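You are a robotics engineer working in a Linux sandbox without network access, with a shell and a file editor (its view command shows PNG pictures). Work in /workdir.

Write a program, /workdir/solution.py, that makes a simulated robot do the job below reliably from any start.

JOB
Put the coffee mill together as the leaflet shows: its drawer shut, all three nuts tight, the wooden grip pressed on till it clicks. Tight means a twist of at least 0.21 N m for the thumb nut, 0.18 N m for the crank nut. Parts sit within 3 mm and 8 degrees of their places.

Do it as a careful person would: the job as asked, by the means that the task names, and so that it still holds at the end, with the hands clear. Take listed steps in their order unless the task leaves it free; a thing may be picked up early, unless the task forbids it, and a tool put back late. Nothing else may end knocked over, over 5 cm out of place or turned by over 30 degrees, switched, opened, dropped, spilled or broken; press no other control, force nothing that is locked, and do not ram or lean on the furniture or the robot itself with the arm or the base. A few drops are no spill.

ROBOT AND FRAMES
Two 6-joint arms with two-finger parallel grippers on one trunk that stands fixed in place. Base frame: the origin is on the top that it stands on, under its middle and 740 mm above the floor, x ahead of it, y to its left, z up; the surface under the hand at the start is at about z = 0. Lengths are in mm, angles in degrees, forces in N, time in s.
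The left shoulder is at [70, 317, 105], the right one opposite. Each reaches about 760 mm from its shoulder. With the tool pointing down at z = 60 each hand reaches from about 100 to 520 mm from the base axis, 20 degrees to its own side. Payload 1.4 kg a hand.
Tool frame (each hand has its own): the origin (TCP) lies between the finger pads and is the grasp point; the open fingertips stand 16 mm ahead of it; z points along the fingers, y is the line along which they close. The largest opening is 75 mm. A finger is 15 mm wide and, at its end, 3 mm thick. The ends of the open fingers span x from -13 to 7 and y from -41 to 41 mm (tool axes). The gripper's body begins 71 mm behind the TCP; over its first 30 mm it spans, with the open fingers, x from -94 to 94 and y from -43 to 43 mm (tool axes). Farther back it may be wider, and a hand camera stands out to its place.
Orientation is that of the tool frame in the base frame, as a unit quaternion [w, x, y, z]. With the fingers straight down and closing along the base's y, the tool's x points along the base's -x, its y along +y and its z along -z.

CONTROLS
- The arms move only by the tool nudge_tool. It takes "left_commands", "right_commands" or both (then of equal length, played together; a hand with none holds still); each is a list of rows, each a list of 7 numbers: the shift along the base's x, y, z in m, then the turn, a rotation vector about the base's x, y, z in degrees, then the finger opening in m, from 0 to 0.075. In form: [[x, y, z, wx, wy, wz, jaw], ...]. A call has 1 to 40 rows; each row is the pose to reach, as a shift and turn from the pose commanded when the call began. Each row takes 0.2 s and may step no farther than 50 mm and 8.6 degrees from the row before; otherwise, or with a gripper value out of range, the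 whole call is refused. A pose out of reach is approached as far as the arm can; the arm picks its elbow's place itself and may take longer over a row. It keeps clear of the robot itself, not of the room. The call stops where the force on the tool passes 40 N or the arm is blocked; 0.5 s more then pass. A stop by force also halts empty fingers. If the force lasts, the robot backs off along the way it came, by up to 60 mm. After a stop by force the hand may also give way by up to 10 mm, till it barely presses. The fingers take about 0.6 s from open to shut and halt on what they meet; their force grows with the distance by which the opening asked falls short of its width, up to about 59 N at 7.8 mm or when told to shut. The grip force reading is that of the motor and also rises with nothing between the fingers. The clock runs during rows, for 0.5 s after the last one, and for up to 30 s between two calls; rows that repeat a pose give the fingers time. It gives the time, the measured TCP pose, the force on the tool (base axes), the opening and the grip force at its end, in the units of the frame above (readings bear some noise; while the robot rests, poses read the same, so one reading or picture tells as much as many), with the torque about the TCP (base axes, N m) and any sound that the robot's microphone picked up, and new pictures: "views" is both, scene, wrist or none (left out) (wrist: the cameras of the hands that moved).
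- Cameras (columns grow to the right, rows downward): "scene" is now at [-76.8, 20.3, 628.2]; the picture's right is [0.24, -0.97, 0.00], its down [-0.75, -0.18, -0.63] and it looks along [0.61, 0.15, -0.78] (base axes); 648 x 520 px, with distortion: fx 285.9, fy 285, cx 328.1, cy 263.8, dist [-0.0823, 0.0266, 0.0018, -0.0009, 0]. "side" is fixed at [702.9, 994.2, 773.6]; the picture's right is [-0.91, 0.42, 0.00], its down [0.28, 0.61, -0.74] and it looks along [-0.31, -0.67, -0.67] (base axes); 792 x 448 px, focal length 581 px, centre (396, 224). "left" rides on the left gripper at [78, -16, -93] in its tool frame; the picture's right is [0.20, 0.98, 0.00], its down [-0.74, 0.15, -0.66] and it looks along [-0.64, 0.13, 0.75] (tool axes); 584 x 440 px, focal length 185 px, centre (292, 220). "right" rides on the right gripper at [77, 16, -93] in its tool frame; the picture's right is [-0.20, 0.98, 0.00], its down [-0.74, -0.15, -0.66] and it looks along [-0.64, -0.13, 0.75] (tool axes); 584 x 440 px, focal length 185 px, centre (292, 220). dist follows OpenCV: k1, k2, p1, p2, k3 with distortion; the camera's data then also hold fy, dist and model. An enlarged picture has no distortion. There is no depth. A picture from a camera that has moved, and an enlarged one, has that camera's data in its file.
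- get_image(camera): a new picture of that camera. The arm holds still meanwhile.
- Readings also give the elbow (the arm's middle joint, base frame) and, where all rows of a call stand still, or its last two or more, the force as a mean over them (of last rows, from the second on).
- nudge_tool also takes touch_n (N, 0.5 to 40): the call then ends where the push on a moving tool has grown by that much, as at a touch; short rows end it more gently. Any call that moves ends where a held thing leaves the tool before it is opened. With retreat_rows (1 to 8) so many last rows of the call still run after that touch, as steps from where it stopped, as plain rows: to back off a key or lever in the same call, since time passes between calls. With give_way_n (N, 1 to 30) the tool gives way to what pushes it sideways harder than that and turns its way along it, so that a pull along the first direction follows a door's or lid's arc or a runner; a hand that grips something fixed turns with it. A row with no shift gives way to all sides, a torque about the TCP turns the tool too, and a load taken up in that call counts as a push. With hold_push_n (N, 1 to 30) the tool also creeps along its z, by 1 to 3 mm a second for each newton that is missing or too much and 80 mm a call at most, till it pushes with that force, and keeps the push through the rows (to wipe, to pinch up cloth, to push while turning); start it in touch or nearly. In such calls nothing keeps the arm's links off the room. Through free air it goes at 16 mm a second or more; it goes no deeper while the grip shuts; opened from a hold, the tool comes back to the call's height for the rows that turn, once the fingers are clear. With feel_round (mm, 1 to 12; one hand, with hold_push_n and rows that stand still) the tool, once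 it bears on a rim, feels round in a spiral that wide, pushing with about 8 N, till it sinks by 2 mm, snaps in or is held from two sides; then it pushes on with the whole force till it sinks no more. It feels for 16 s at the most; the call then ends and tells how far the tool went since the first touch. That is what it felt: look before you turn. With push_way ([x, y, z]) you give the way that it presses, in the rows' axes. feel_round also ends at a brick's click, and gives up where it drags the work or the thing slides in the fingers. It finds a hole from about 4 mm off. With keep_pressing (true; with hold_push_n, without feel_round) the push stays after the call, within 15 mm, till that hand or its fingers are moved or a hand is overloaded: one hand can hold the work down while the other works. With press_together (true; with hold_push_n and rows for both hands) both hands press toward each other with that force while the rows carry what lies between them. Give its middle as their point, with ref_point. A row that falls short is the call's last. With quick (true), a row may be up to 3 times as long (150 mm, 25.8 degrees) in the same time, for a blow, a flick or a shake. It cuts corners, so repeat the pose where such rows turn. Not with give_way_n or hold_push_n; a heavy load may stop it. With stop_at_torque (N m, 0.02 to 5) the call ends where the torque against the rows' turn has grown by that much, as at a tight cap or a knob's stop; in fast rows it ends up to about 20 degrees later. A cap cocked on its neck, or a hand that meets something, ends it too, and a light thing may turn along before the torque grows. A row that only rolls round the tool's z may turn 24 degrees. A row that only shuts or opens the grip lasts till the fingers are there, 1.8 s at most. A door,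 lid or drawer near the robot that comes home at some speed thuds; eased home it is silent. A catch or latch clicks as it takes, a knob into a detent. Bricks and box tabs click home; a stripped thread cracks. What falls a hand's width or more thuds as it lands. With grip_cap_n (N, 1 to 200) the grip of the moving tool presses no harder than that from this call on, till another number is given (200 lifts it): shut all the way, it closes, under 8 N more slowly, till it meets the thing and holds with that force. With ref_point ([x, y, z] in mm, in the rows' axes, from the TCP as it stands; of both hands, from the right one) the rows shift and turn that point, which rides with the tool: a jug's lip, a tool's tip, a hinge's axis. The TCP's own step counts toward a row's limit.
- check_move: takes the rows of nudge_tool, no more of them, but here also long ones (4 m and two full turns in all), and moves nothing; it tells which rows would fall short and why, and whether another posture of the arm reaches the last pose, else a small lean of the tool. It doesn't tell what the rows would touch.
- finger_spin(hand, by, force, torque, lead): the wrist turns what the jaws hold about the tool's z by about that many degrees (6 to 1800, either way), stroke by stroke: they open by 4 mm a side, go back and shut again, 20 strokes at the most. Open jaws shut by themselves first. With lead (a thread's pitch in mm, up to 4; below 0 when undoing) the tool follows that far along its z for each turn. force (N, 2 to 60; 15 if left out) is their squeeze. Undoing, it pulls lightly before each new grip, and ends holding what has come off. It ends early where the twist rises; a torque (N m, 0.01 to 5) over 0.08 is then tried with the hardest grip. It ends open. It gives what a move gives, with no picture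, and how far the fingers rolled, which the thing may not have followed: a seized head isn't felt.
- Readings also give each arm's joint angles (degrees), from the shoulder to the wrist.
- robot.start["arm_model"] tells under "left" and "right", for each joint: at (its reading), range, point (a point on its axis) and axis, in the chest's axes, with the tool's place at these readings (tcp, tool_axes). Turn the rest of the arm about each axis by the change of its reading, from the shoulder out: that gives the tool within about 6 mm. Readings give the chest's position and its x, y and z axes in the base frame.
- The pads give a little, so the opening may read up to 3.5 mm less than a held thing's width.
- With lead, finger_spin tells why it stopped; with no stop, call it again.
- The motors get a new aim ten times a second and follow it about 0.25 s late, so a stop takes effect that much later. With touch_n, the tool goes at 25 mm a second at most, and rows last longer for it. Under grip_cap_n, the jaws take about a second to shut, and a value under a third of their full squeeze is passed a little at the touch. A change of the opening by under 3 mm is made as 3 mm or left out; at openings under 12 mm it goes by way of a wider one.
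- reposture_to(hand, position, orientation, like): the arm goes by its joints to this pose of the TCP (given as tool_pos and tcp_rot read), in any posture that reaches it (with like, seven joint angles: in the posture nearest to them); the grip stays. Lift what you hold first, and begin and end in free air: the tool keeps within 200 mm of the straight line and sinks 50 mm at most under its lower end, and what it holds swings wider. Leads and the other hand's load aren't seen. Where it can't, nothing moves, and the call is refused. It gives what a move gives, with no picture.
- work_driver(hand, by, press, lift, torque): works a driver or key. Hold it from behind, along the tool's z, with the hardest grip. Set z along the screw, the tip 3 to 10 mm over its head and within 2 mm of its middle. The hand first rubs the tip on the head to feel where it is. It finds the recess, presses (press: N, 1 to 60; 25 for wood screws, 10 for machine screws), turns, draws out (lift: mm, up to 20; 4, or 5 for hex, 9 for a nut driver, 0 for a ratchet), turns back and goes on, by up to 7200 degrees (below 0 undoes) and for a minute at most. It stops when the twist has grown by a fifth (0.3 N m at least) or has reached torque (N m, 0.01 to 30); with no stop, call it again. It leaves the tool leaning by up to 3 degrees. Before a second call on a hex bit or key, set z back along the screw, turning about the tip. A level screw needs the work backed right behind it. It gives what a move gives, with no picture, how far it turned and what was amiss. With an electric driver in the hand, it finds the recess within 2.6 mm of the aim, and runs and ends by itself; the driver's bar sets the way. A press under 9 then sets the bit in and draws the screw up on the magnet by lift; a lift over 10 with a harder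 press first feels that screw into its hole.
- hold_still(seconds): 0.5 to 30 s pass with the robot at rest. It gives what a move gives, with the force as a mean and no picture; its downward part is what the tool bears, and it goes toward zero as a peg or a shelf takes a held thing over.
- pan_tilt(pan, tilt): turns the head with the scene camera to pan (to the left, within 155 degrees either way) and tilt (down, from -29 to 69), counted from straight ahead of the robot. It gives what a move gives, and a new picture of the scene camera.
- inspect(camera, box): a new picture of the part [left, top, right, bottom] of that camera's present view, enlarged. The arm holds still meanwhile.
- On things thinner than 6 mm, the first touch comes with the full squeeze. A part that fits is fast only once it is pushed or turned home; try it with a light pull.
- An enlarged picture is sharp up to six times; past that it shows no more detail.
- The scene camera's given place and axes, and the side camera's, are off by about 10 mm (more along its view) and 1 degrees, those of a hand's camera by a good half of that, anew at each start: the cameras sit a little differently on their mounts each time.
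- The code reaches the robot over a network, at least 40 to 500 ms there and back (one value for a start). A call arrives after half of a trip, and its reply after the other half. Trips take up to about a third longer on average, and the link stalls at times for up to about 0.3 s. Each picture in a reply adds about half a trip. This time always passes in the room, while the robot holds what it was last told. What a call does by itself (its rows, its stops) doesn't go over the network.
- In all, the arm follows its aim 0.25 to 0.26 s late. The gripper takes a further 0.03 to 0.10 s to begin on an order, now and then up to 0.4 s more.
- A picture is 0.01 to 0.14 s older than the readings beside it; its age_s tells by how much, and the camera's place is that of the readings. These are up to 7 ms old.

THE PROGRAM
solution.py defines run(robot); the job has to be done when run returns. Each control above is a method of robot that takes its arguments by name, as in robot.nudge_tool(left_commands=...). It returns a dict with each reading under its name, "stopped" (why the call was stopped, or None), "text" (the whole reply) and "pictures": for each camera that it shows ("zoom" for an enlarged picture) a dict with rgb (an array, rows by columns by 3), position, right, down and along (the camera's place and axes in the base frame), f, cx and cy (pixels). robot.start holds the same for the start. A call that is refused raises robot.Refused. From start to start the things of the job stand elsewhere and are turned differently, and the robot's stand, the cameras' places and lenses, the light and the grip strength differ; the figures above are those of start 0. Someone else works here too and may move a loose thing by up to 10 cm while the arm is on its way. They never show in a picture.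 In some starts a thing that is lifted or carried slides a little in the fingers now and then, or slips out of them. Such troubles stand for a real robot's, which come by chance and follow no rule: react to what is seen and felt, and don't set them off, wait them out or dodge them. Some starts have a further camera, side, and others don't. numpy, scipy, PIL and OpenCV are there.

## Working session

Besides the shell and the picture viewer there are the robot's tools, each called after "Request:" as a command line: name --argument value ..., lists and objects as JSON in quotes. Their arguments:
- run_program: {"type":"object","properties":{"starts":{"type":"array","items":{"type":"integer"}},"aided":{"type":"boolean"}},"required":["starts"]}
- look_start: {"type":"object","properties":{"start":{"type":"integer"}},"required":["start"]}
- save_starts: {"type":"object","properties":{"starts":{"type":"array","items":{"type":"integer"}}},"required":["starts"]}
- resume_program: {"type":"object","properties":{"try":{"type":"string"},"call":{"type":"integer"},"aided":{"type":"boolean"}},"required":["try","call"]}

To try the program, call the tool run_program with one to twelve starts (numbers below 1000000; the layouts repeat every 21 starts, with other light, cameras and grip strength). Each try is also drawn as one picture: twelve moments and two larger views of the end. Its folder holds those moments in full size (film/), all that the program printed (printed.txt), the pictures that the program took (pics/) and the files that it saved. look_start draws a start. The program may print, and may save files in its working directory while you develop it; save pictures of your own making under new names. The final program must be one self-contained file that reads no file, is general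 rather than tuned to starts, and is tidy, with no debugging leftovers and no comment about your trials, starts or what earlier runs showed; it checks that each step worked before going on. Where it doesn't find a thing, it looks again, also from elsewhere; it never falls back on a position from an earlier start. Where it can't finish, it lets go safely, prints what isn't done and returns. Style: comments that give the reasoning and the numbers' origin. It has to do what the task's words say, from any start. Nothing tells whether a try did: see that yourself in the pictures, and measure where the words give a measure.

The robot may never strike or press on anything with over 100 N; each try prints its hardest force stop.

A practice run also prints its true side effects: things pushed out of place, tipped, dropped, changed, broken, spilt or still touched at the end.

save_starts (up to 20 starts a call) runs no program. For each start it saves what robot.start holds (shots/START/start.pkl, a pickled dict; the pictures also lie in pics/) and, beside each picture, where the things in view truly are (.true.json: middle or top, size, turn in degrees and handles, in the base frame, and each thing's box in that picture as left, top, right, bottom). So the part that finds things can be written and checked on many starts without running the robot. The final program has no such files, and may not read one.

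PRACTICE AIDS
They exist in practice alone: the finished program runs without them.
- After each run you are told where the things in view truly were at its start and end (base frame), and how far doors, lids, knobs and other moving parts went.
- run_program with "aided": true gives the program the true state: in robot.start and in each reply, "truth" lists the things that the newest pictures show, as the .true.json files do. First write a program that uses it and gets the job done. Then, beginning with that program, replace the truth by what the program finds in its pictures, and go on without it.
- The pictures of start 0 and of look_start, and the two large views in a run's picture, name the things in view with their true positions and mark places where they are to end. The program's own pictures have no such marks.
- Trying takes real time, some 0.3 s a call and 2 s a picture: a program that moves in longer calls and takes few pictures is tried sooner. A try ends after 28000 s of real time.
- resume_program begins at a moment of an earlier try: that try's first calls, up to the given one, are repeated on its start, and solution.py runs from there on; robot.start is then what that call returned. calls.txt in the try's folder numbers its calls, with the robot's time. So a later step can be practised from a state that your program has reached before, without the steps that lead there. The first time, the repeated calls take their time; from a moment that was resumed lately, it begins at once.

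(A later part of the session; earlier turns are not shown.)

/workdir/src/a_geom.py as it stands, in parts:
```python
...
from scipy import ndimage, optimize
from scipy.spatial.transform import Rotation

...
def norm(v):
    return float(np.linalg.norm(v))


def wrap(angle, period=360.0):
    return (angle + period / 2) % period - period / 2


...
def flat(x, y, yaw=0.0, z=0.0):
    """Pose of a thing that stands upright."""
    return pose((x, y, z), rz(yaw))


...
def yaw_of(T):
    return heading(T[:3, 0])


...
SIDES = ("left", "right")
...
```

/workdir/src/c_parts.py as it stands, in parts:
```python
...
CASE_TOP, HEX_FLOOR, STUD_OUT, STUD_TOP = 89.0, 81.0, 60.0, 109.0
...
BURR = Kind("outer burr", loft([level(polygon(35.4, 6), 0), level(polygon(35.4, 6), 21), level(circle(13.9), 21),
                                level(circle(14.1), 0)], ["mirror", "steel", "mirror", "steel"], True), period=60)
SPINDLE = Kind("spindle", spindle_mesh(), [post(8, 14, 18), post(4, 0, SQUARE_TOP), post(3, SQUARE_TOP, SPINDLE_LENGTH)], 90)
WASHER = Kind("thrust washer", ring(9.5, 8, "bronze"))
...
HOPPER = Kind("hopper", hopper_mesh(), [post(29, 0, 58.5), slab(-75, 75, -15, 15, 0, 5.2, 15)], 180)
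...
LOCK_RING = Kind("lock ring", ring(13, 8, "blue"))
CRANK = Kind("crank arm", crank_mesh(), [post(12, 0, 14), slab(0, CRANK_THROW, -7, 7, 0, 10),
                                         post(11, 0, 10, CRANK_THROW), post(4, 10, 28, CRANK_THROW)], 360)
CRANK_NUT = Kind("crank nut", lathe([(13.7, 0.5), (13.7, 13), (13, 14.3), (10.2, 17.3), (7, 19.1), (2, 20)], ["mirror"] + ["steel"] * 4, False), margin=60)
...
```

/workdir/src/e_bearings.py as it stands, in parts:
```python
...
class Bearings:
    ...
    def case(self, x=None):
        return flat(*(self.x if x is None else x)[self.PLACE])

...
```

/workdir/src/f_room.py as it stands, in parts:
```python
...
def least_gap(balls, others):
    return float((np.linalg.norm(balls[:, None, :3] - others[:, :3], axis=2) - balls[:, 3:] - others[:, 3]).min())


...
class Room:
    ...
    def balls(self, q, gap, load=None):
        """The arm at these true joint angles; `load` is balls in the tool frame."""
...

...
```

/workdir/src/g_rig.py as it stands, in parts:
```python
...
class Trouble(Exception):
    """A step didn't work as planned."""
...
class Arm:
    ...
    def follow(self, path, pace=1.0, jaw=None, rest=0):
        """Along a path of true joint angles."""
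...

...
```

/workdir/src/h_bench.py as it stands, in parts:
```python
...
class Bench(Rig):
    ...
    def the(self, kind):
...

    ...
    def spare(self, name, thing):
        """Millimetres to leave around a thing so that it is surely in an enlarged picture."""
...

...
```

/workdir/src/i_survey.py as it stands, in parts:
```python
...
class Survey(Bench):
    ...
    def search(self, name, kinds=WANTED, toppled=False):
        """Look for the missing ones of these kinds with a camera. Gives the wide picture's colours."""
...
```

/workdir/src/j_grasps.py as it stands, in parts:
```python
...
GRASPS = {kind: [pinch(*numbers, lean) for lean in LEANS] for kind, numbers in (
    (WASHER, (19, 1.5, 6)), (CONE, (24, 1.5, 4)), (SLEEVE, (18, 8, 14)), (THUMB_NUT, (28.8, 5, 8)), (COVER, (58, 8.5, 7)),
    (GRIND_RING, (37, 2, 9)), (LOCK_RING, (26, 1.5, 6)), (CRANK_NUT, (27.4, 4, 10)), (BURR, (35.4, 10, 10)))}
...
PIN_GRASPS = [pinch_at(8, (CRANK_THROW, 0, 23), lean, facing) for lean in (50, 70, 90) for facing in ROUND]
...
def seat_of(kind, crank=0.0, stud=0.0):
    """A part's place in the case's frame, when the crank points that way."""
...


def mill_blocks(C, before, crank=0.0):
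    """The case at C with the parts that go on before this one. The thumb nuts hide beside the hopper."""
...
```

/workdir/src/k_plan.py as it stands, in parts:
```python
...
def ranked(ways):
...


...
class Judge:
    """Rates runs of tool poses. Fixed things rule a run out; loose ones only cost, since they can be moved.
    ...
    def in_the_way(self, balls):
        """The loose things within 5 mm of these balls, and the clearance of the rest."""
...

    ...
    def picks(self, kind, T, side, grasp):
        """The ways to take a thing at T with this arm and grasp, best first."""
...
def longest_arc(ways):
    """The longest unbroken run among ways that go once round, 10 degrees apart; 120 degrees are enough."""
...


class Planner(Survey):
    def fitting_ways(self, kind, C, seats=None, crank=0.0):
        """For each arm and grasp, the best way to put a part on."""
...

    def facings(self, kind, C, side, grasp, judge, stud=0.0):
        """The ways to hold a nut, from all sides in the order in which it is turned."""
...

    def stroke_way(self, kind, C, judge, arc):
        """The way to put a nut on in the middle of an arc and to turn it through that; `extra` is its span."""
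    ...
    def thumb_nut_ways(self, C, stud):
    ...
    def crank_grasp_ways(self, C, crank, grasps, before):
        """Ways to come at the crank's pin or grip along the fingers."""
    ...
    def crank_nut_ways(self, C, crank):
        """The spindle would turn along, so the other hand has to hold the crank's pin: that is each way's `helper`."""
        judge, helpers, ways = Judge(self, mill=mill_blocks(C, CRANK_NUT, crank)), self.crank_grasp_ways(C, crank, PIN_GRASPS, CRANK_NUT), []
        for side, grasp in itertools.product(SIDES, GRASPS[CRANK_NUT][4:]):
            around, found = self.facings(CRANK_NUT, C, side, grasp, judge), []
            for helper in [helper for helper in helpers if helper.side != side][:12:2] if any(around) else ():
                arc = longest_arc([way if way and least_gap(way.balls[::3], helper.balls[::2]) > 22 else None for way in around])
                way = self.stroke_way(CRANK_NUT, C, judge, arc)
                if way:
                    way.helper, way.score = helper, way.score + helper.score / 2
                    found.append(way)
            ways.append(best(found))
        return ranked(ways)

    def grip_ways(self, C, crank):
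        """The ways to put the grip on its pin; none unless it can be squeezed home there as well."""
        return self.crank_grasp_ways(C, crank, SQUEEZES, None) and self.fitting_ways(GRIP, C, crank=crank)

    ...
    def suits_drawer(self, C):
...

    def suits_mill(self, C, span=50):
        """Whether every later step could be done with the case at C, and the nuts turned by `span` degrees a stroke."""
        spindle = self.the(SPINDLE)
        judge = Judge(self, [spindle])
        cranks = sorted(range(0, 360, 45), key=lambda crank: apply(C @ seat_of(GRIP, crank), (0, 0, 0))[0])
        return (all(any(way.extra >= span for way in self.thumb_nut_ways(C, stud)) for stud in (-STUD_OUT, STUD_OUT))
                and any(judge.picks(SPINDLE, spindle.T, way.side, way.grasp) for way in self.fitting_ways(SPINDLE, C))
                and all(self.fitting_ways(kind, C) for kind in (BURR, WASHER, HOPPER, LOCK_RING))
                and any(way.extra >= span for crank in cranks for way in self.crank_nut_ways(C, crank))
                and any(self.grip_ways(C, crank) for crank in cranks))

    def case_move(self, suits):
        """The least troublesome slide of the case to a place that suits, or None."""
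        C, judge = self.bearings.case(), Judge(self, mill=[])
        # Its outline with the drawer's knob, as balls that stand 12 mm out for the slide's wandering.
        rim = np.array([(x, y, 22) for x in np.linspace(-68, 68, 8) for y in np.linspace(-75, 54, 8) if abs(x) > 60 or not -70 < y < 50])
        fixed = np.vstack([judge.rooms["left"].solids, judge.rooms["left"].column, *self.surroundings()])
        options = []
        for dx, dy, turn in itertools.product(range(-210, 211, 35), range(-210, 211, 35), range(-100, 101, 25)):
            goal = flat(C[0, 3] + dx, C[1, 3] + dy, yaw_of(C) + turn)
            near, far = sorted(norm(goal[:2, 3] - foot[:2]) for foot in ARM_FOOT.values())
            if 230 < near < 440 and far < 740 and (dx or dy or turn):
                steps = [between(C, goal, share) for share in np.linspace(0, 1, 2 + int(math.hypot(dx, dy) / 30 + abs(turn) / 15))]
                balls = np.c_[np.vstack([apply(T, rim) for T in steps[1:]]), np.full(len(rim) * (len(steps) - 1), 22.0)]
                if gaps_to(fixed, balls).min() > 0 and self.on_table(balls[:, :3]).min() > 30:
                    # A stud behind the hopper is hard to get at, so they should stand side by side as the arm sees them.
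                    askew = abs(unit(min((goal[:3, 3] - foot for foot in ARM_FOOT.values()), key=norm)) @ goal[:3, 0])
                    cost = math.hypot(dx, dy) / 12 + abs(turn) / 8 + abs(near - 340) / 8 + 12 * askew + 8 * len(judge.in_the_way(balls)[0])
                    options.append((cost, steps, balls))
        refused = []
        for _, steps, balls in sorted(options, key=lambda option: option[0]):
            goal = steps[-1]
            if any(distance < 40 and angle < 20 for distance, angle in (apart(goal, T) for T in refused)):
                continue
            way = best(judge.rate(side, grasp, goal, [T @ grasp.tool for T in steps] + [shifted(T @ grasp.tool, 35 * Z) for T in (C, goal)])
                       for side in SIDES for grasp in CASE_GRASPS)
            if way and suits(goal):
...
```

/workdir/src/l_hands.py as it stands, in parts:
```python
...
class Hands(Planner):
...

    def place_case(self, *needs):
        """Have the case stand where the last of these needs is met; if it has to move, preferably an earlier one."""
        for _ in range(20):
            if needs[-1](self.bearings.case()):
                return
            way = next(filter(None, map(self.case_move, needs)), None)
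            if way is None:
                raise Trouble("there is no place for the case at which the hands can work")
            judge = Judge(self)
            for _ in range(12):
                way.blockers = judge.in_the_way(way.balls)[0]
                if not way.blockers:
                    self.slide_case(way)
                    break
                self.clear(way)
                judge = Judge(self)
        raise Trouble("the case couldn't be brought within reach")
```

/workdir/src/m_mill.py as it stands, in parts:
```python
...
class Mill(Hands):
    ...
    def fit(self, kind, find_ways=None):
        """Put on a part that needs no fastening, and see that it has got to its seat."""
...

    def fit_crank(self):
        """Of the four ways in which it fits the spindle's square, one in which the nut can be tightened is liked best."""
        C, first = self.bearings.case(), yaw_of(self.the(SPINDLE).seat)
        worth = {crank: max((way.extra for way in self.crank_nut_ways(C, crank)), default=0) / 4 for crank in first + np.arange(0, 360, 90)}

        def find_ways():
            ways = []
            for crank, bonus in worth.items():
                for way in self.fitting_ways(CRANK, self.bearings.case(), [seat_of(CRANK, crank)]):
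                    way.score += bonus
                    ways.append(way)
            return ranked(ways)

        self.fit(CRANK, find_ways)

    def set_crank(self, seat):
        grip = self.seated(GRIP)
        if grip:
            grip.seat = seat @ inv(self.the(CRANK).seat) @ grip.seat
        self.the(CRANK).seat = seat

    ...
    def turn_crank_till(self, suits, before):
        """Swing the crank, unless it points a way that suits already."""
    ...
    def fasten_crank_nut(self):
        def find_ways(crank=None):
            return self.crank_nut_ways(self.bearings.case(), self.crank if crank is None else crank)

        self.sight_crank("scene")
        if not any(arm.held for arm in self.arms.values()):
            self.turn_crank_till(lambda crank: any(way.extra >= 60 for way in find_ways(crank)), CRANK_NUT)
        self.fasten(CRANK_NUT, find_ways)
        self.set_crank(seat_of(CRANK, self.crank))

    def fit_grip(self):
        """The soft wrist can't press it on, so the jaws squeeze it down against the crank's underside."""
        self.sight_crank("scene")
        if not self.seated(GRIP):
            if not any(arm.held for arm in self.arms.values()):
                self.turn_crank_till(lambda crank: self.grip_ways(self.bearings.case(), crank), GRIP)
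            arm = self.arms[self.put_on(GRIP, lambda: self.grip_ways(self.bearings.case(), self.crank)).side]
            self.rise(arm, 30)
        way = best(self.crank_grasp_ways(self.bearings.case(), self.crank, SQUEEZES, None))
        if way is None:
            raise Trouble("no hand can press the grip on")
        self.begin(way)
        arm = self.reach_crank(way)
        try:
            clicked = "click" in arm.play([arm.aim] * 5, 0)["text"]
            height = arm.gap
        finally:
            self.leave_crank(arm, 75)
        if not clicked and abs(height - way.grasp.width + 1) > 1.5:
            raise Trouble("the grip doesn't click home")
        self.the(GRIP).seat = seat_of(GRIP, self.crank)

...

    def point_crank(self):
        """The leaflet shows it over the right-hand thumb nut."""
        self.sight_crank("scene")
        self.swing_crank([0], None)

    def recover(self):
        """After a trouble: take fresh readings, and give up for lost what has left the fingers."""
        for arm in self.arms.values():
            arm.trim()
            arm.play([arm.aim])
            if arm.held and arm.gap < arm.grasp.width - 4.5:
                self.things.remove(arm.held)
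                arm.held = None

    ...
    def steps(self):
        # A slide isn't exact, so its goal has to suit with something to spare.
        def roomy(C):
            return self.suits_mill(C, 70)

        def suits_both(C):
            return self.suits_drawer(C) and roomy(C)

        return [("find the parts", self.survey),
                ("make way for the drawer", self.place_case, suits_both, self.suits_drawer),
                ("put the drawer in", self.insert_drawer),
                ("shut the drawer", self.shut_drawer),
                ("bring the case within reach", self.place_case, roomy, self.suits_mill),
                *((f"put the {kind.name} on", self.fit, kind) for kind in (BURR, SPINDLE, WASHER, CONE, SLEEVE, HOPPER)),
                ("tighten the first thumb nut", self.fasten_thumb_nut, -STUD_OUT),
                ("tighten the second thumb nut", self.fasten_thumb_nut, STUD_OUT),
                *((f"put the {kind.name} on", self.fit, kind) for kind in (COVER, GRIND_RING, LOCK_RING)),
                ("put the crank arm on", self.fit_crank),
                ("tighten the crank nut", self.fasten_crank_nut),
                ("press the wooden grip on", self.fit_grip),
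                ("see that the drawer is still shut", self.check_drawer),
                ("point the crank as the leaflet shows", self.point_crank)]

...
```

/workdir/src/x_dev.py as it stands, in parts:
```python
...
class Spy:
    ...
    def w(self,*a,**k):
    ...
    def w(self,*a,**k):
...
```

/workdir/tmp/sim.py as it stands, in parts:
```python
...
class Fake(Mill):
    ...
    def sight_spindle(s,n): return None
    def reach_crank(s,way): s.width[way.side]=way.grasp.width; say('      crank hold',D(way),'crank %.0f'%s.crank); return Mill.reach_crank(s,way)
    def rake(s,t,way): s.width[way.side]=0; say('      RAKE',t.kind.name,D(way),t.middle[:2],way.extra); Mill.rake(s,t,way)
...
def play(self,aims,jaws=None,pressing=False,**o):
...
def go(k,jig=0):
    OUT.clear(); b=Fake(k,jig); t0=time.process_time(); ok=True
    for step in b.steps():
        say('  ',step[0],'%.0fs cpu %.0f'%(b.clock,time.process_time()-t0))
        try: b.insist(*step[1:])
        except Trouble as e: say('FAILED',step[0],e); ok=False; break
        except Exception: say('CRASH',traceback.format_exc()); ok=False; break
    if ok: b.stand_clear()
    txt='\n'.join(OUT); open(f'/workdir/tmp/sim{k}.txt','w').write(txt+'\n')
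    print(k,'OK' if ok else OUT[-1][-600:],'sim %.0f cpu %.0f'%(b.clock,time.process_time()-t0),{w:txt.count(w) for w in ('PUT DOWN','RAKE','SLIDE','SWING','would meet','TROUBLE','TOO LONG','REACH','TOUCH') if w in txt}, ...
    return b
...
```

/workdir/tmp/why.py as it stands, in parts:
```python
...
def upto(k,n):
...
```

```bash
cd /workdir && cp -r src src_038 && cat > tmp/e1.py <<'E'
from tmp.ed import *
cut('k_plan','    def suits_mill(','    def case_move(','''    def crank_span(self, C, crank):
        """By how much a stroke could turn the crank nut with the crank pointing that way; 0 unless the grip can follow."""
        return max((way.extra for way in self.grip_ways(C, crank) and self.crank_nut_ways(C, crank)), default=0)

    def suits_mill(self, C, span, cranks):
        """Whether every later step could be done with the case at C, the nuts turned by `span`
        degrees a stroke, and the crank pointing one of these ways."""
        spindle = self.the(SPINDLE)
        judge = Judge(self, [spindle])
        return (all(any(way.extra >= span for way in self.thumb_nut_ways(C, stud)) for stud in (-STUD_OUT, STUD_OUT))
                and any(self.crank_span(C, crank) >= span for crank in cranks)
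                and any(judge.picks(SPINDLE, spindle.T, way.side, way.grasp) for way in self.fitting_ways(SPINDLE, C))
                and all(self.fitting_ways(kind, C) for kind in (BURR, WASHER, HOPPER, LOCK_RING)))

''')
sub('k_plan','''                    cost = math.hypot(dx, dy) / 12 + abs(turn) / 8 + abs(near - 340) / 8 + 12 * askew + 8 * len(judge.in_the_way(balls)[0])
''','''                    # The farther hand has to reach the crank, which is hard if that points outward.
                    outward = max(abs(goal[1, 3]) - 100, 0) * (goal[1, 3] * goal[1, 0] > 0)
                    cost = (math.hypot(dx, dy) / 12 + abs(turn) / 8 + abs(near - 340) / 8 + 12 * askew + outward / 4
                            + 8 * len(judge.in_the_way(balls)[0]))
''')
cut('l_hands','    def place_case(','            judge = Judge(self)\n            for _ in range(12)','''    def next_slide(self, needs):
        """`needs` pairs what a slide should aim at with what is enough, the best pair first.
        Gives the slide to make, or None if the case may stay."""
        for aim, enough in needs:
            if enough(self.bearings.case()):
                return None
            way = self.case_move(aim) or self.case_move(enough)
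            if way:
                return way
        raise Trouble("there is no place for the case at which the hands can work")

    def place_case(self, *needs):
        for _ in range(12):
            way = self.next_slide(needs)
            if way is None:
                return
''')
cut('m_mill','    def fit_crank(','    def set_crank(','''    def fit_crank(self):
        """Of the four ways in which it fits the spindle's square, the leaflet's is liked best,
        provided that the nut and the grip can then be put on."""
        C, first = self.bearings.case(), yaw_of(self.the(SPINDLE).seat)
        spans = {crank: self.crank_span(C, crank) for crank in wrap(first + np.arange(0, 360, 90))}
        worth = {crank: span / 4 + (span >= 50) * (100 + 100 * (abs(crank) < 45)) for crank, span in spans.items()}

        def find_ways():
            ways = []
            for crank, bonus in worth.items():
                for way in self.fitting_ways(CRANK, self.bearings.case(), [seat_of(CRANK, crank)]):
                    way.score += bonus
                    ways.append(way)
            return ranked(ways)

        self.fit(CRANK, find_ways)

''')
cut('m_mill','    def point_crank(','    def recover(')
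cut('m_mill','        # A slide isn\'t exact, so its goal','        return [("find the parts"','''        def mill(span, cranks=(0,)):
            return lambda C: self.suits_mill(C, span, cranks)

        def both(C):
            return self.suits_drawer(C) and mill(70)(C)

        # A slide isn't exact, so it aims at something to spare. The leaflet has the crank over the right-hand thumb nut.
        other_cranks = (0, 90, 180, 270)
''')
sub('m_mill','self.place_case, suits_both, self.suits_drawer)','self.place_case, (both, self.suits_drawer))')
sub('m_mill','self.place_case, roomy, self.suits_mill)','self.place_case, (mill(70), mill(50)), (mill(70, other_cranks), mill(50, other_cranks)))')
sub('m_mill','''self.check_drawer),
                ("point the crank as the leaflet shows", self.point_crank)]''','self.check_drawer)]')
sub('m_mill','clicked = "click" in arm.play([arm.aim] * 5, 0)["text"]','clicked = re.search("click|snap", arm.play([arm.aim] * 5, 0)["text"])')
E
./py tmp/e1.py; grep -n "def wrap" -A3 src/a_geom.py; sed -i "s/say('      crank hold',D(way),'crank %.0f'%s.crank)/say('      crank hold',D(way),'crank %.0f'%s.crank, 'CRANKED'*(abs(s.crank)>20))/; s/'SWING','would meet'/'SWING','CRANKED','would meet'/" tmp/sim.py; time ./simall 0 1 2 3 4 5 6 7 8 9 10 11 12 13 14 15 16 17 18 19; grep SLIDE tmp/sim?.txt tmp/sim1?.txt
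```

```text
31:def wrap(angle, period=360.0):
32-    return (angle + period / 2) % period - period / 2
33-
34-
0 OK sim 1098 cpu 22 {'PUT DOWN': 1, 'SLIDE': 1, 'SWING': 1, 'CRANKED': 2}
1 OK sim 1201 cpu 45 {'PUT DOWN': 4, 'RAKE': 3, 'SLIDE': 2, 'would meet': 10, 'TROUBLE': 10}
2 OK sim 1168 cpu 25 {'PUT DOWN': 3, 'RAKE': 4, 'SLIDE': 1}
3 OK sim 1064 cpu 20 {'PUT DOWN': 4, 'would meet': 9, 'TROUBLE': 9}
4 OK sim 1072 cpu 22 {'PUT DOWN': 1, 'RAKE': 2, 'SLIDE': 1, 'would meet': 2, 'TROUBLE': 2}
5 FAILED tighten the second thumb nut the thumb nut is out of reach sim 560 cpu 14 {'PUT DOWN': 3, 'SLIDE': 1, 'TROUBLE': 6}
6 OK sim 1128 cpu 26 {'PUT DOWN': 3, 'RAKE': 2, 'SLIDE': 2}
7 OK sim 1107 cpu 20 {'PUT DOWN': 3, 'SLIDE': 1}
8 OK sim 1109 cpu 27 {'PUT DOWN': 2, 'SLIDE': 1}
9 OK sim 1058 cpu 19 {'PUT DOWN': 4}
10 FAILED put the thrust washer on the thrust washer is out of reach sim 160 cpu 72 {'RAKE': 29, 'would meet': 34, 'TROUBLE': 40}
11 OK sim 1050 cpu 16 {'PUT DOWN': 1, 'SLIDE': 1}
12 OK sim 1050 cpu 28 {'SLIDE': 3}
13 FAILED press the wooden grip on the wooden grip is out of reach sim 1015 cpu 35 {'PUT DOWN': 1, 'RAKE': 2, 'would meet': 13, 'TROUBLE': 19}
14 FAILED put the hopper on the hopper is out of reach sim 362 cpu 11 {'PUT DOWN': 3, 'SLIDE': 1, 'TROUBLE': 6}
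15 FAILED tighten the second thumb nut the thumb nut is out of reach sim 552 cpu 19 {'PUT DOWN': 1, 'RAKE': 2, 'SLIDE': 1, 'would meet': 8, 'TROUBLE': 14}
16 OK sim 1068 cpu 17 {'PUT DOWN': 2, 'SLIDE': 1}
17 OK sim 1035 cpu 15 {'PUT DOWN': 1}
18 OK sim 1068 cpu 19 {'PUT DOWN': 2, 'SLIDE': 1}
19 OK sim 1134 cpu 22 {'PUT DOWN': 3, 'RAKE': 2, 'SLIDE': 1, 'would meet': 1, 'TROUBLE': 1}
tmp/sim0.txt:      SLIDE (left lean 0 sc 13 ) [231.87 358.37] 117 -> [336.87 358.37] -143
tmp/sim1.txt:      SLIDE (left lean 15 sc 13 ) [433.75 198.56] -46 -> [398.75 268.56] -96
tmp/sim1.txt:      SLIDE (left lean 0 sc 12 ) [399.27 267.92] -96 -> [399.27 302.92] -96
tmp/sim2.txt:      SLIDE (right lean 42 sc 18 ) [402.42  63.01] -177 -> [367.42  98.01] -102
tmp/sim4.txt:      SLIDE (left lean 30 sc 18 ) [393.16 -11.96] 174 -> [393.16 -81.96] 124
tmp/sim5.txt:      SLIDE (left lean 42 sc 18 ) [495. -58.] 180 -> [425. -58.] 105
tmp/sim6.txt:      SLIDE (left lean 30 sc 18 ) [427.58 -29.99] 177 -> [392.58 -64.99] 127
tmp/sim6.txt:      SLIDE (left lean 30 sc 20 ) [392.97 -64.59] 128 -> [392.97 -29.59] 128
tmp/sim7.txt:      SLIDE (right lean 52 sc 13 ) [400.14 168.87] -140 -> [400.14 168.87] -115
tmp/sim8.txt:      SLIDE (right lean 42 sc 18 ) [362.13 128.47] 21 -> [397.13  93.47] 71
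tmp/sim11.txt:      SLIDE (right lean 52 sc 19 ) [462.85 180.54] -133 -> [427.85 215.54] -108
tmp/sim12.txt:      SLIDE (left lean 42 sc 17 ) [421.   129.86] 91 -> [386.   129.86] 116
tmp/sim12.txt:      SLIDE (left lean 42 sc 18 ) [389.18 130.01] 113 -> [389.18 130.01] 88
tmp/sim12.txt:      SLIDE (left lean 30 sc 17 ) [389.6  130.08] 91 -> [354.6  130.08] 116
tmp/sim14.txt:      SLIDE (right lean 30 sc 19 ) [461.84 -63.96] -174 -> [356.84  76.04] -124
tmp/sim15.txt:      SLIDE (right lean 0 sc 14 ) [ 368.87 -264.86] 50 -> [ 368.87 -264.86] 100
tmp/sim16.txt:      SLIDE (right lean 52 sc 19 ) [477.35 183.05] -138 -> [407.35 148.05] -113
tmp/sim18.txt:      SLIDE (right lean 42 sc 18 ) [513.84 -69.04] -6 -> [408.84 -69.04] 69
tmp/sim19.txt:      SLIDE (left lean 52 sc 17 ) [457.28 -63.  ] -178 -> [ 422.28 -133.  ] 107
real	4m34.884s
user	8m15.119s
sys	0m1.530s
```

```bash
cd /workdir && grep -A12 "crank arm on" tmp/sim0.txt; head -12 tmp/sim0.txt; head -14 tmp/sim12.txt
```

```text
   put the crank arm on 766s cpu 16
      take crank arm (left lean 15 sc 19 ) [425.99 609.  ]
      PUT DOWN crank arm [360.13 592.25]
      take crank arm (left lean 35 sc 13 ) [390. 575.]
   tighten the crank nut 827s cpu 18
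      SWING 0 [np.float64(22.0)]
      crank hold (right lean 90 sc 40 ) crank 0 
      take crank nut (left lean 28 sc 12 ) [131. 175.]
      crank hold (right lean 90 sc 19 ) crank 22 CRANKED
      screw (left lean 28 sc 37 70)
   press the wooden grip on 1028s cpu 21
      take wooden grip (left lean 55 sc 17 ) [168.  77.]
      crank hold (right lean 90 sc 17 ) crank 22 CRANKED
   find the parts 0s cpu 0
   make way for the drawer 12s cpu 0
   put the drawer in 14s cpu 0
      take drawer (left lean 20 sc 15 ) [466.35 394.64]
   shut the drawer 46s cpu 1
   bring the case within reach 65s cpu 1
      SLIDE (left lean 0 sc 13 ) [231.87 358.37] 117 -> [336.87 358.37] -143
   put the outer burr on 113s cpu 11
      take outer burr (left lean 15 sc 19 ) [359. 520.]
   put the spindle on 144s cpu 11
      take spindle (left lean 40 sc 18 ) [468.  95.]
   put the thrust washer on 175s cpu 11
   find the parts 0s cpu 0
   make way for the drawer 12s cpu 0
      SLIDE (left lean 42 sc 17 ) [421.   129.86] 91 -> [386.   129.86] 116
   put the drawer in 34s cpu 3
      take drawer (left lean 20 sc 12 ) [189.75 404.43]
   shut the drawer 73s cpu 4
   bring the case within reach 94s cpu 4
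      SLIDE (left lean 42 sc 18 ) [389.18 130.01] 113 -> [389.18 130.01] 88
      SLIDE (left lean 30 sc 17 ) [389.6  130.08] 91 -> [354.6  130.08] 116
   put the outer burr on 135s cpu 15
      take outer burr (right lean 35 sc 20 ) [199.   6.]
   put the spindle on 167s cpu 16
      take spindle (left lean 40 sc 17 ) [397. -18.]
   put the thrust washer on 203s cpu 16
```

```bash
cd /workdir && cat > tmp/t1.py <<'E'
from tmp.why import *
b=upto(12,4)
for p in ((386,130,116),(389,130,113),(389,130,105),(389,130,97),(389.6,130,91),(389,130,88),(389,130,80),(354,130,116)):
    C=flat(*p)
    nw=b.crank_nut_ways(C,0); hs=b.crank_grasp_ways(C,0,PIN_GRASPS,CRANK_NUT)
    print(p,[max((w.extra for w in b.thumb_nut_ways(C,s)),default=0) for s in (-STUD_OUT,STUD_OUT)],bool(b.grip_ways(C,0)),[(w.side[0],w.extra,PIN_GRASPS.index(w.helper.grasp)) for w in nw],[sum(h.side==s for h in hs) for s in SIDES])
    judge=Judge(b,mill=mill_blocks(C,CRANK_NUT,0))
    for side in SIDES:
      for grasp in GRASPS[CRANK_NUT][4:]:
        around=b.facings(CRANK_NUT,C,side,grasp,judge)
        r=[(len(longest_arc([w if w and least_gap(w.balls[::3],h.balls[::2])>22 else None for w in around]))-1)*10 for h in hs if h.side!=side]
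        print('    ',side,(len(longest_arc(around))-1)*10,r)
E
./py tmp/t1.py | cut -c1-170 | head -50
```

```text
(386, 130, 116) [80, 120] True [('r', 70, 37)] [16, 16]
     left 90 [-10, -10, -10, -10, -10, -10, -10, -10, -10, -10, -10, -10, -10, -10, -10, -10]
     left 110 [-10, -10, -10, -10, -10, -10, -10, -10, -10, -10, -10, -10, -10, -10, -10, -10]
     left 110 [-10, -10, -10, -10, -10, -10, -10, -10, -10, -10, -10, -10, -10, -10, -10, -10]
     left 120 [-10, -10, -10, -10, -10, -10, -10, -10, -10, -10, -10, -10, -10, -10, -10, -10]
     right -10 [-10, -10, -10, -10, -10, -10, -10, -10, -10, -10, -10, -10, -10, -10, -10, -10]
     right -10 [-10, -10, -10, -10, -10, -10, -10, -10, -10, -10, -10, -10, -10, -10, -10, -10]
     right 20 [-10, 20, -10, -10, 20, -10, -10, -10, 20, -10, -10, 20, -10, 10, 20, -10]
     right 70 [-10, 40, -10, -10, 60, -10, -10, -10, 70, -10, 0, 70, -10, 30, 70, -10]
(389, 130, 113) [90, 120] True [] [17, 17]
     left 100 [-10, -10, -10, -10, -10, -10, -10, -10, -10, -10, -10, -10, -10, -10, -10, -10, -10]
     left 100 [-10, -10, -10, -10, -10, -10, -10, -10, -10, -10, -10, -10, -10, -10, -10, -10, -10]
     left 120 [-10, -10, -10, -10, -10, -10, -10, -10, -10, -10, -10, -10, -10, -10, -10, -10, -10]
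     left 120 [-10, -10, -10, -10, -10, -10, -10, -10, -10, -10, -10, -10, -10, -10, -10, -10, -10]
     right -10 [-10, -10, -10, -10, -10, -10, -10, -10, -10, -10, -10, -10, -10, -10, -10, -10, -10]
     right -10 [-10, -10, -10, -10, -10, -10, -10, -10, -10, -10, -10, -10, -10, -10, -10, -10, -10]
     right 20 [-10, 20, -10, -10, -10, 20, -10, -10, -10, 20, -10, 10, -10, 20, -10, 20, 20]
     right 60 [-10, 40, -10, -10, -10, 60, -10, -10, -10, 60, -10, 30, -10, 60, 0, 60, 60]
(389, 130, 105) [100, 120] True [] [19, 14]
     left 90 [-10, -10, -10, -10, -10, -10, -10, -10, -10, -10, -10, -10, -10, -10]
     left 110 [-10, -10, -10, -10, -10, -10, -10, -10, -10, -10, -10, -10, -10, -10]
     left 120 [-10, -10, -10, -10, -10, -10, -10, -10, -10, -10, -10, -10, -10, -10]
     left 120 [-10, -10, -10, -10, -10, -10, -10, -10, -10, -10, -10, -10, -10, -10]
     right -10 [-10, -10, -10, -10, -10, -10, -10, -10, -10, -10, -10, -10, -10, -10, -10, -10, -10, -10, -10]
     right -10 [-10, -10, -10, -10, -10, -10, -10, -10, -10, -10, -10, -10, -10, -10, -10, -10, -10, -10, -10]
     right 20 [-10, -10, -10, 20, -10, -10, -10, 20, -10, -10, -10, 20, 20, 20, -10, -10, -10, -10, 20]
     right 60 [-10, 0, -10, 50, -10, -10, -10, 60, -10, -10, -10, 60, 60, 40, -10, 10, -10, 10, 60]
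(389, 130, 97) [110, 110] True [('r', 70, 38)] [21, 14]
     left 90 [-10, -10, -10, -10, -10, -10, -10, -10, -10, -10, -10, -10, -10, -10]
     left 110 [-10, -10, -10, -10, -10, -10, -10, -10, -10, -10, -10, -10, -10, -10]
     left 110 [-10, -10, -10, -10, -10, -10, -10, -10, -10, -10, -10, -10, -10, -10]
     left 120 [-10, -10, -10, -10, -10, -10, -10, -10, -10, -10, -10, -10, -10, -10]
     right -10 [-10, -10, -10, -10, -10, -10, -10, -10, -10, -10, -10, -10, -10, -10, -10, -10, -10, -10, -10, -10, -10]
     right -10 [-10, -10, -10, -10, -10, -10, -10, -10, -10, -10, -10, -10, -10, -10, -10, -10, -10, -10, -10, -10, -10]
     right 10 [-10, -10, -10, -10, -10, 10, -10, -10, -10, -10, 10, -10, -10, 10, 10, -10, 10, 10, -10, -10, -10]
     right 70 [-10, 10, -10, -10, -10, 60, -10, -10, -10, -10, 70, -10, 20, 70, 50, 0, 70, 70, -10, -10, -10]
(389.6, 130, 91) [110, 100] True [] [21, 13]
     left 90 [-10, -10, -10, -10, -10, -10, -10, -10, -10, -10, -10, -10, -10]
     left 110 [-10, -10, -10, -10, -10, -10, -10, -10, -10, -10, -10, -10, -10]
     left 120 [-10, -10, -10, -10, -10, -10, -10, -10, -10, -10, -10, -10, -10]
     left 120 [-10, -10, -10, -10, -10, -10, -10, -10, -10, -10, -10, -10, -10]
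     right -10 [-10, -10, -10, -10, -10, -10, -10, -10, -10, -10, -10, -10, -10, -10, -10, -10, -10, -10, -10, -10, -10]
     right -10 [-10, -10, -10, -10, -10, -10, -10, -10, -10, -10, -10, -10, -10, -10, -10, -10, -10, -10, -10, -10, -10]
     right 20 [-10, -10, -10, -10, -10, -10, -10, 20, -10, -10, -10, 20, 20, 0, 20, -10, -10, 20, -10, -10, 20]
     right 60 [-10, -10, -10, 10, -10, -10, -10, 60, -10, -10, -10, 60, 60, 20, 50, -10, -10, 60, -10, 0, 60]
(389, 130, 88) [120, 100] True [] [19, 12]
     left 90 [-10, -10, -10, -10, -10, -10, -10, -10, -10, -10, -10, -10]
     left 110 [-10, -10, -10, -10, -10, -10, -10, -10, -10, -10, -10, -10]
     left 110 [-10, -10, -10, -10, -10, -10, -10, -10, -10, -10, -10, -10]
     left 120 [-10, -10, -10, -10, -10, -10, -10, -10, -10, -10, -10, -10]
```

```bash
cd /workdir && head -30 src/a_geom.py && cat > tmp/e1.py <<'E'
from tmp.ed import *
sub('f_room','(np.linalg.norm(balls[:, None, :3] - others[:, :3], axis=2) - balls[:, 3:] - others[:, 3]).min()','(cdist(balls[:, :3], others[:, :3]) - balls[:, 3:] - others[:, 3]).min()')
sub('a_geom','from scipy.spatial.transform','from scipy.spatial.distance import cdist\nfrom scipy.spatial.transform')
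cut('k_plan','            around, found = self.facings(CRANK_NUT','    def grip_ways(','''            around = self.facings(CRANK_NUT, C, side, grasp, judge)
            arcs = [(longest_arc([way if way and least_gap(way.balls[::3], helper.balls[::2]) > 22 else None for way in around]), helper)
                    for helper in helpers if helper.side != side and any(around)]
            for arc, helper in sorted(arcs, key=lambda pair: -3 * len(pair[0]) - pair[1].score)[:2]:
                way = self.stroke_way(CRANK_NUT, C, judge, arc)
                if way:
                    way.helper, way.score = helper, way.score + helper.score / 2
                    ways.append(way)
        return ranked(ways)

''')
sub('k_plan','itertools.product(range(-210, 211, 35), range(-210, 211, 35), range(-100, 101, 25))','itertools.product(range(-210, 211, 35), range(-280, 281, 35), range(-150, 151, 25))')
sub('m_mill','self.turn_crank_till(lambda crank: any(way.extra >= 60 for way in find_ways(crank)), CRANK_NUT)','self.turn_crank_till(find_ways, CRANK_NUT)')
E
./py tmp/e1.py; ./simall 0 1 6 12; grep SLIDE tmp/sim{0,1,6,12}.txt
```

```text
import itertools
import math
import re
import time

import cv2
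import numpy as np
from scipy import ndimage, optimize
from scipy.spatial.transform import Rotation

# --------------------------------------------------------------------------------------
# Poses. A pose is a 4 x 4 matrix; lengths are in mm and angles in degrees throughout.
# --------------------------------------------------------------------------------------

X, Y, Z = np.eye(3)


def vec(*values):
    return np.array(values, float)


def unit(v):
    v = np.asarray(v, float)
    return v / (np.linalg.norm(v) + 1e-12)


def norm(v):
    return float(np.linalg.norm(v))


0 OK sim 1074 cpu 15 {'PUT DOWN': 1, 'SLIDE': 1}
1 OK sim 1198 cpu 44 {'PUT DOWN': 4, 'RAKE': 3, 'SLIDE': 2, 'would meet': 10, 'TROUBLE': 10}
6 OK sim 1125 cpu 20 {'PUT DOWN': 3, 'RAKE': 2, 'SLIDE': 1}
12 OK sim 1073 cpu 16 {'PUT DOWN': 1, 'SLIDE': 1}
tmp/sim0.txt:      SLIDE (left lean 0 sc 13 ) [231.87 358.37] 117 -> [371.87 288.37] -93
tmp/sim1.txt:      SLIDE (left lean 15 sc 13 ) [433.75 198.56] -46 -> [398.75 268.56] -96
tmp/sim1.txt:      SLIDE (left lean 0 sc 12 ) [399.27 267.92] -96 -> [399.27 302.92] -96
tmp/sim6.txt:      SLIDE (left lean 30 sc 18 ) [427.58 -29.99] 177 -> [392.58 -64.99] 127
tmp/sim12.txt:      SLIDE (left lean 30 sc 11 ) [421.   129.86] 91 -> [386.   164.86] -119
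```

```bash
cd /workdir && cat src/c_parts.py | cut -c1-220; grep -n "FINGER_TIP\|^FINGER\b\|TIP_CORNERS" -A1 src/[a-e]*.py | head -30; grep -h -B6 "missed the drawer" runs/038_start67/log.txt runs/038_start69/log.txt | cut -c1-200 | head -40
```

```text
# --------------------------------------------------------------------------------------
# The mill's parts. Sizes were measured by fitting these meshes to enlarged pictures.
# A part's frame lies at the bottom of its bore, z up. For keeping clear of it, a part is a
# few upright blocks: (x, y, half length, half width, rounding, bottom, top).
# --------------------------------------------------------------------------------------

CASE_TOP, HEX_FLOOR, STUD_OUT, STUD_TOP = 89.0, 81.0, 60.0, 109.0
SPINDLE_FOOT, SPINDLE_LENGTH, SQUARE_TOP = 65.0, 141.0, 128.0
SPINDLE_IN_BLOCK, CRANK_THROW = 10.0, 70.0


def post(radius, low, high, x=0.0, y=0.0):
    return x, y, 0, 0, radius, low, high


def slab(x0, x1, y0, y1, low, high, rounding=0.0):
    return (x0 + x1) / 2, (y0 + y1) / 2, (x1 - x0) / 2 - rounding, (y1 - y0) / 2 - rounding, rounding, low, high


def ring(radius, height, paint):
    """Its edges are chamfered, so they show 0.65 mm inside its true height."""
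    return lathe([(radius, 0.65), (radius, height - 0.65), (4.8, height - 0.65), (4.8, 0.65)], paint)


def stadium(x0, x1, radius):
    return np.array([vec(x, 0) + radius * along(a + turn)[:2] for x, turn in ((x1, 0), (x0, 180))
                     for a in np.linspace(-90, 90, 13)])


def case_mesh():
    plate = rounded(156, 120, 6)
    recess = polygon(37.1, 6, 6)[[0, 1, 1, 1, 1, 2, 2, 2, 2, 3, 3, 4, 4, 4, 4, 5, 5, 5, 5, 0]] + plate * 1e-5
    stud = lathe([(3.9, CASE_TOP), (3.9, STUD_TOP - 1), (2.9, STUD_TOP)], "steel", False, 24)
    return join([cuboid(-75.5, 75.5, -79.7, 63.7, 0, 14, "plinth"),
                 cuboid(-65.8, -30.3, -54.9, 54.9, 14, 54, "walnut"), cuboid(30.3, 65.8, -54.9, 54.9, 14, 54, "walnut"),
                 cuboid(-30.3, 30.3, 45, 54.9, 14, 54, "walnut"),
                 cuboid(-65.8, 65.8, -54.9, 54.9, 54, 79, "walnut"), cuboid(-25, 25, -55.4, -54.9, 64.8, 75.3, "label"),
                 loft([level(plate, 81.2), level(plate, CASE_TOP), level(recess, CASE_TOP), level(recess, 79)], "walnut", True),
                 lathe([(7.9, 81), (7.9, 81.2), (4.25, 81.2), (4.25, 81)], "steel"),
                 stud.at(flat(STUD_OUT, 0)), stud.at(flat(-STUD_OUT, 0))])


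def drawer_mesh():
    outer = np.array([(-27.5, 0), (27.5, 0), (27.5, 96), (-27.5, 96)])
    inner = np.array([(-24.1, 3.8), (24.1, 3.8), (24.1, 92.6), (-24.1, 92.6)])
    knob = lathe([(7.45, 0), (9.55, 19.5), (6, 22.5)], "brass", False, 24)
    return join([loft([level(outer, 0), level(outer, 35.4), level(inner, 35.4), level(inner, 4.9)], "beech"),
                 cuboid(-35, 35, -7.5, 0, 0, 43.6, "beech"), knob.at(pose((0, -7.5, 23.8), rx(90)))])


def hopper_mesh():
    cup = lathe([(28.9, 0), (28.9, 5.2), (25.1, 5.2), (28.1, 22), (29, 58.3), (25.5, 58.3), (23.5, 20), (20, 0)], "red")
    lug = prism(stadium(20, STUD_OUT, 14.9), 0, 5.2, "red") + lathe([(4.9, 5.2), (4.9, 5.21)], "red", False).at(flat(STUD_OUT, 0))
    return join([cup, lug, lug.at(flat(0, 0, 180))])


def crank_mesh():
    hub = circle(11.9, 32)
    hole = polygon(7.2, 4, 32, 45)[np.arange(32) - 4]
    pin = lathe([(10.9, 0), (10.9, 10), (4, 10), (4, 28)], ["iron", "iron", "steel"], False)
    return join([loft([level(hub, 0), level(hub, 13.6), level(hole, 13.6), level(hole, 0)], "iron", True),
                 cuboid(9.6, CRANK_THROW - 8.4, -7, 7, 0, 10, "iron"), pin.at(flat(CRANK_THROW, 0))])


def spindle_mesh():
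    return join([lathe([(4, 0), (4, 14), (8, 14), (8, 18)], "steel", False, 24),
                 prism(polygon(6, 4, 4, 45), 18, SQUARE_TOP, "steel"),
                 lathe([(3, SQUARE_TOP), (3, SPINDLE_LENGTH - 0.8), (2.2, SPINDLE_LENGTH)], "steel", False, 24)])


def leaflet_mesh():
    """An A3 board that leans back on a prop."""
    return cuboid(-210, 210, 0, 2, 0, 300, "paper").at(pose(R=rx(-30)))


class Kind:
    """A sort of part. `period` is the turn after which it looks the same, 0 if it is round. A knurled
    part is pictured with a `margin` around it, so that its ridges stay within a pixel of its round mesh."""

    def __init__(self, name, mesh, blocks=None, period=0, margin=0):
        self.name, self.mesh, self.period, self.margin = name, mesh, period, margin
        low, high = mesh.points.min(0), mesh.points.max(0)
        self.middle, self.height = (low + high) / 2, high[2]
        self.radius = float(np.linalg.norm(mesh.points[:, :2] - self.middle[:2], axis=1).max())
        self.blocks = np.array(blocks or [post(self.radius, 0, self.height)], float)
        # Its main paint, and the area that this shows from above and a little aside.
        facing = np.maximum(mesh.normals @ unit((0.3, -0.3, 1)), 0) * mesh.areas * (mesh.paints != "mirror")
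        self.paint_area, self.paint = max((facing[mesh.paints == paint].sum(), str(paint)) for paint in set(mesh.paints))
        self.stances = [np.eye(4)]


CASE = Kind("mill case", case_mesh(), [slab(-76, 76, -80, 64, 0, 14), slab(-66, 66, -55, 55, 14, 81),
                                       slab(-78, 78, -60, 60, 81, CASE_TOP, 6),
                                       post(4, CASE_TOP, STUD_TOP, STUD_OUT), post(4, CASE_TOP, STUD_TOP, -STUD_OUT)], 360)
LEAFLET = Kind("leaflet", leaflet_mesh(), [slab(-215, 215, 14 * k - 3, 200, 0, 27 * (k + 1)) for k in range(10)], 360)
BLOCK = Kind("spindle's block", prism(rounded(60.2, 60.2, 2, 3), 0, 25.5, "beech"), [slab(-30, 30, -30, 30, 0, 26)], 90)
DRAWER = Kind("drawer", drawer_mesh(), [slab(-27.5, -24, 0, 96, 0, 36), slab(24, 27.5, 0, 96, 0, 36), slab(-27.5, 27.5, 92, 96, 0, 36),
                                        slab(-27.5, 27.5, 0, 96, 0, 5), slab(-35, 35, -7.6, 0, 0, 44), slab(-9.4, 9.4, -30, -7, 14, 33.3)], 360)
BURR = Kind("outer burr", loft([level(polygon(35.4, 6), 0), level(polygon(35.4, 6), 21), level(circle(13.9), 21),
                                level(circle(14.1), 0)], ["mirror", "steel", "mirror", "steel"], True), period=60)
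SPINDLE = Kind("spindle", spindle_mesh(), [post(8, 14, 18), post(4, 0, SQUARE_TOP), post(3, SQUARE_TOP, SPINDLE_LENGTH)], 90)
WASHER = Kind("thrust washer", ring(9.5, 8, "bronze"))
CONE = Kind("cone burr", lathe([(11.9, 0), (11.8, 9), (8, 22), (4.65, 22), (4.65, 0)], ["mirror", "mirror", "steel", "mirror", "steel"]))
SLEEVE = Kind("sleeve", ring(9, 27, "white"))
HOPPER = Kind("hopper", hopper_mesh(), [post(29, 0, 58.5), slab(-75, 75, -15, 15, 0, 5.2, 15)], 180)
THUMB_NUT = Kind("thumb nut", lathe([(8, 0), (8, 4.8), (14.4, 4.8), (14.4, 13.8), (4.4, 13.8), (4.4, 0)], ["brass"] + ["black"] * 5), margin=50)
COVER = Kind("hopper cover", lathe([(23.7, 0), (23.7, 7), (29, 7), (29, 16), (4.8, 16), (4.8, 0)], "black"))
GRIND_RING = Kind("grind ring", ring(18.5, 12, "brass"))
LOCK_RING = Kind("lock ring", ring(13, 8, "blue"))
CRANK = Kind("crank arm", crank_mesh(), [post(12, 0, 14), slab(0, CRANK_THROW, -7, 7, 0, 10),
                                         post(11, 0, 10, CRANK_THROW), post(4, 10, 28, CRANK_THROW)], 360)
CRANK_NUT = Kind("crank nut", lathe([(13.7, 0.5), (13.7, 13), (13, 14.3), (10.2, 17.3), (7, 19.1), (2, 20)], ["mirror"] + ["steel"] * 4, False), margin=60)
GRIP = Kind("wooden grip", lathe([(4, 10), (4.5, 0), (12, 0), (12, 20.1), (13.9, 26), (12.9, 33), (6.8, 38)], ["black"] + ["beech"] * 2 + ["oak"] * 3, False))
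CRANK_HUB = lathe([(11.9, 0), (11.9, 13.6)], "iron", False)
SPINDLE_END = lathe([(3, SPINDLE_FOOT + SQUARE_TOP), (3, SPINDLE_FOOT + SPINDLE_LENGTH - 0.8), (2.2, SPINDLE_FOOT + SPINDLE_LENGTH)], "steel", False, 24)
GRIP.stances = [pose((0, 0, 12), ry(85.5))]

# --------------------------------------------------------------------------------------
# The hand, in the tool frame. A finger is a plate that widens and thickens toward its root.
# Its sections were fitted to the hand camera's pictures: z; the front edge's x at the inner and
# outer face; the back edge's x; how far the inner face stands back; the thickness.
# --------------------------------------------------------------------------------------

FINGER = np.array([(-60, 11.8, 7.2, -88, 3.5, 26), (-50, 11.8, 7.2, -63.8, 2.95, 21.7), (-28, 11.9, 7.4, -44, 1.75, 12.5),
                   (-11.9, 8, 5.7, -29.7, 0.75, 7.55), (2.4, 10.5, 5.7, -17.3, 0.1, 5), (15.3, 5.4, 5.4, -5.5, 0.1, 2.85)])
FINGER_TIP = vec(0, 0, 15.3)
TIP_CORNERS = np.array([(x, y, FINGER_TIP[2]) for x in (-5.5, 5.4) for y in (-2.9, 2.9)])       # of the shut fingers


def finger_mesh(gap):
    """Both fingers at an opening. They are matt black, so only their outline shows."""
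    loops = np.array([[(inner, back_off, z), (outer, thick, z), (back, back_off + 3.1 - 0.1 * z, z), (back, back_off, z)]
                      for z, inner, outer, back, back_off, thick in FINGER])
    one = loft(loops + (0, gap / 2, 0), "black")
    both = one + Mesh(one.points * (1, -1, 1), one.faces[:, ::-1], one.paints)
    both.creased[:] = False
    return both
src/c_parts.py:126:FINGER = np.array([(-60, 11.8, 7.2, -88, 3.5, 26), (-50, 11.8, 7.2, -63.8, 2.95, 21.7), (-28, 11.9, 7.4, -44, 1.75, 12.5),
src/c_parts.py-127-                   (-11.9, 8, 5.7, -29.7, 0.75, 7.55), (2.4, 10.5, 5.7, -17.3, 0.1, 5), (15.3, 5.4, 5.4, -5.5, 0.1, 2.85)])
src/c_parts.py:128:FINGER_TIP = vec(0, 0, 15.3)
src/c_parts.py:129:TIP_CORNERS = np.array([(x, y, FINGER_TIP[2]) for x in (-5.5, 5.4) for y in (-2.9, 2.9)])       # of the shut fingers
src/c_parts.py-130-
      sight_held v43 #73 left => fit(0.60 n186 s1.0 [ 0.1  0.2  0.8 -0.5 -1.  -0.5]) 
  > put_down #73 94s cpu 20 way(left lean 28 w18 score 20 extra  blk [])
      sight_held v44 #75 left => fit(0.61 n185 s0.5 [ 0.1  0.1 -0.  -0.2  0.2 -0.5]) 
        sink #77 True [  33.1 -264.1    4.8] -> [  33.1 -263.6    1.3] short 0.7 F [-0.1, -0.7, 1.4]
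  > take_thing #79 102s cpu 21 drawer way(left lean 30 w8 score 13 extra  blk [])
      sight_loose v45 #81 drawer left => fit(0.65 n549 s2.8 [-0.3 -0.7 -2.8  0.2  0.1 -0.2]) 
  TROUBLE #85 111s the fingers missed the drawer ['insert_drawer', 'fetch', 'w', 'take_thing', 'close_on']
--
      sight_held v47 #89 left => fit(0.56 n273 s1.0 [-0.2 -0.2  0.5  0.1 -0.1 -0.6]) 
  > put_down #89 140s cpu 23 way(left lean 35 w55 score 17 extra  blk [])
      sight_held v48 #91 left => fit(0.57 n476 s0.4 [-0.1  0.1 -0.1  0.1  0.1  0.1]) 
        sink #94 True [ -49.6 -210.8    7.2] -> [ -48.7 -210.3    0.4] short 0.0 F [1.0, -1.1, 1.7]
  > take_thing #96 152s cpu 23 drawer way(left lean 30 w8 score 11 extra  blk [])
      sight_loose v49 #98 drawer left => fit(0.67 n549 s1.8 [-2.5 -3.4 -4.  -0.3 -0.  -0.3]) 
  TROUBLE #104 168s the fingers missed the drawer ['insert_drawer', 'fetch', 'w', 'take_thing', 'close_on']
```

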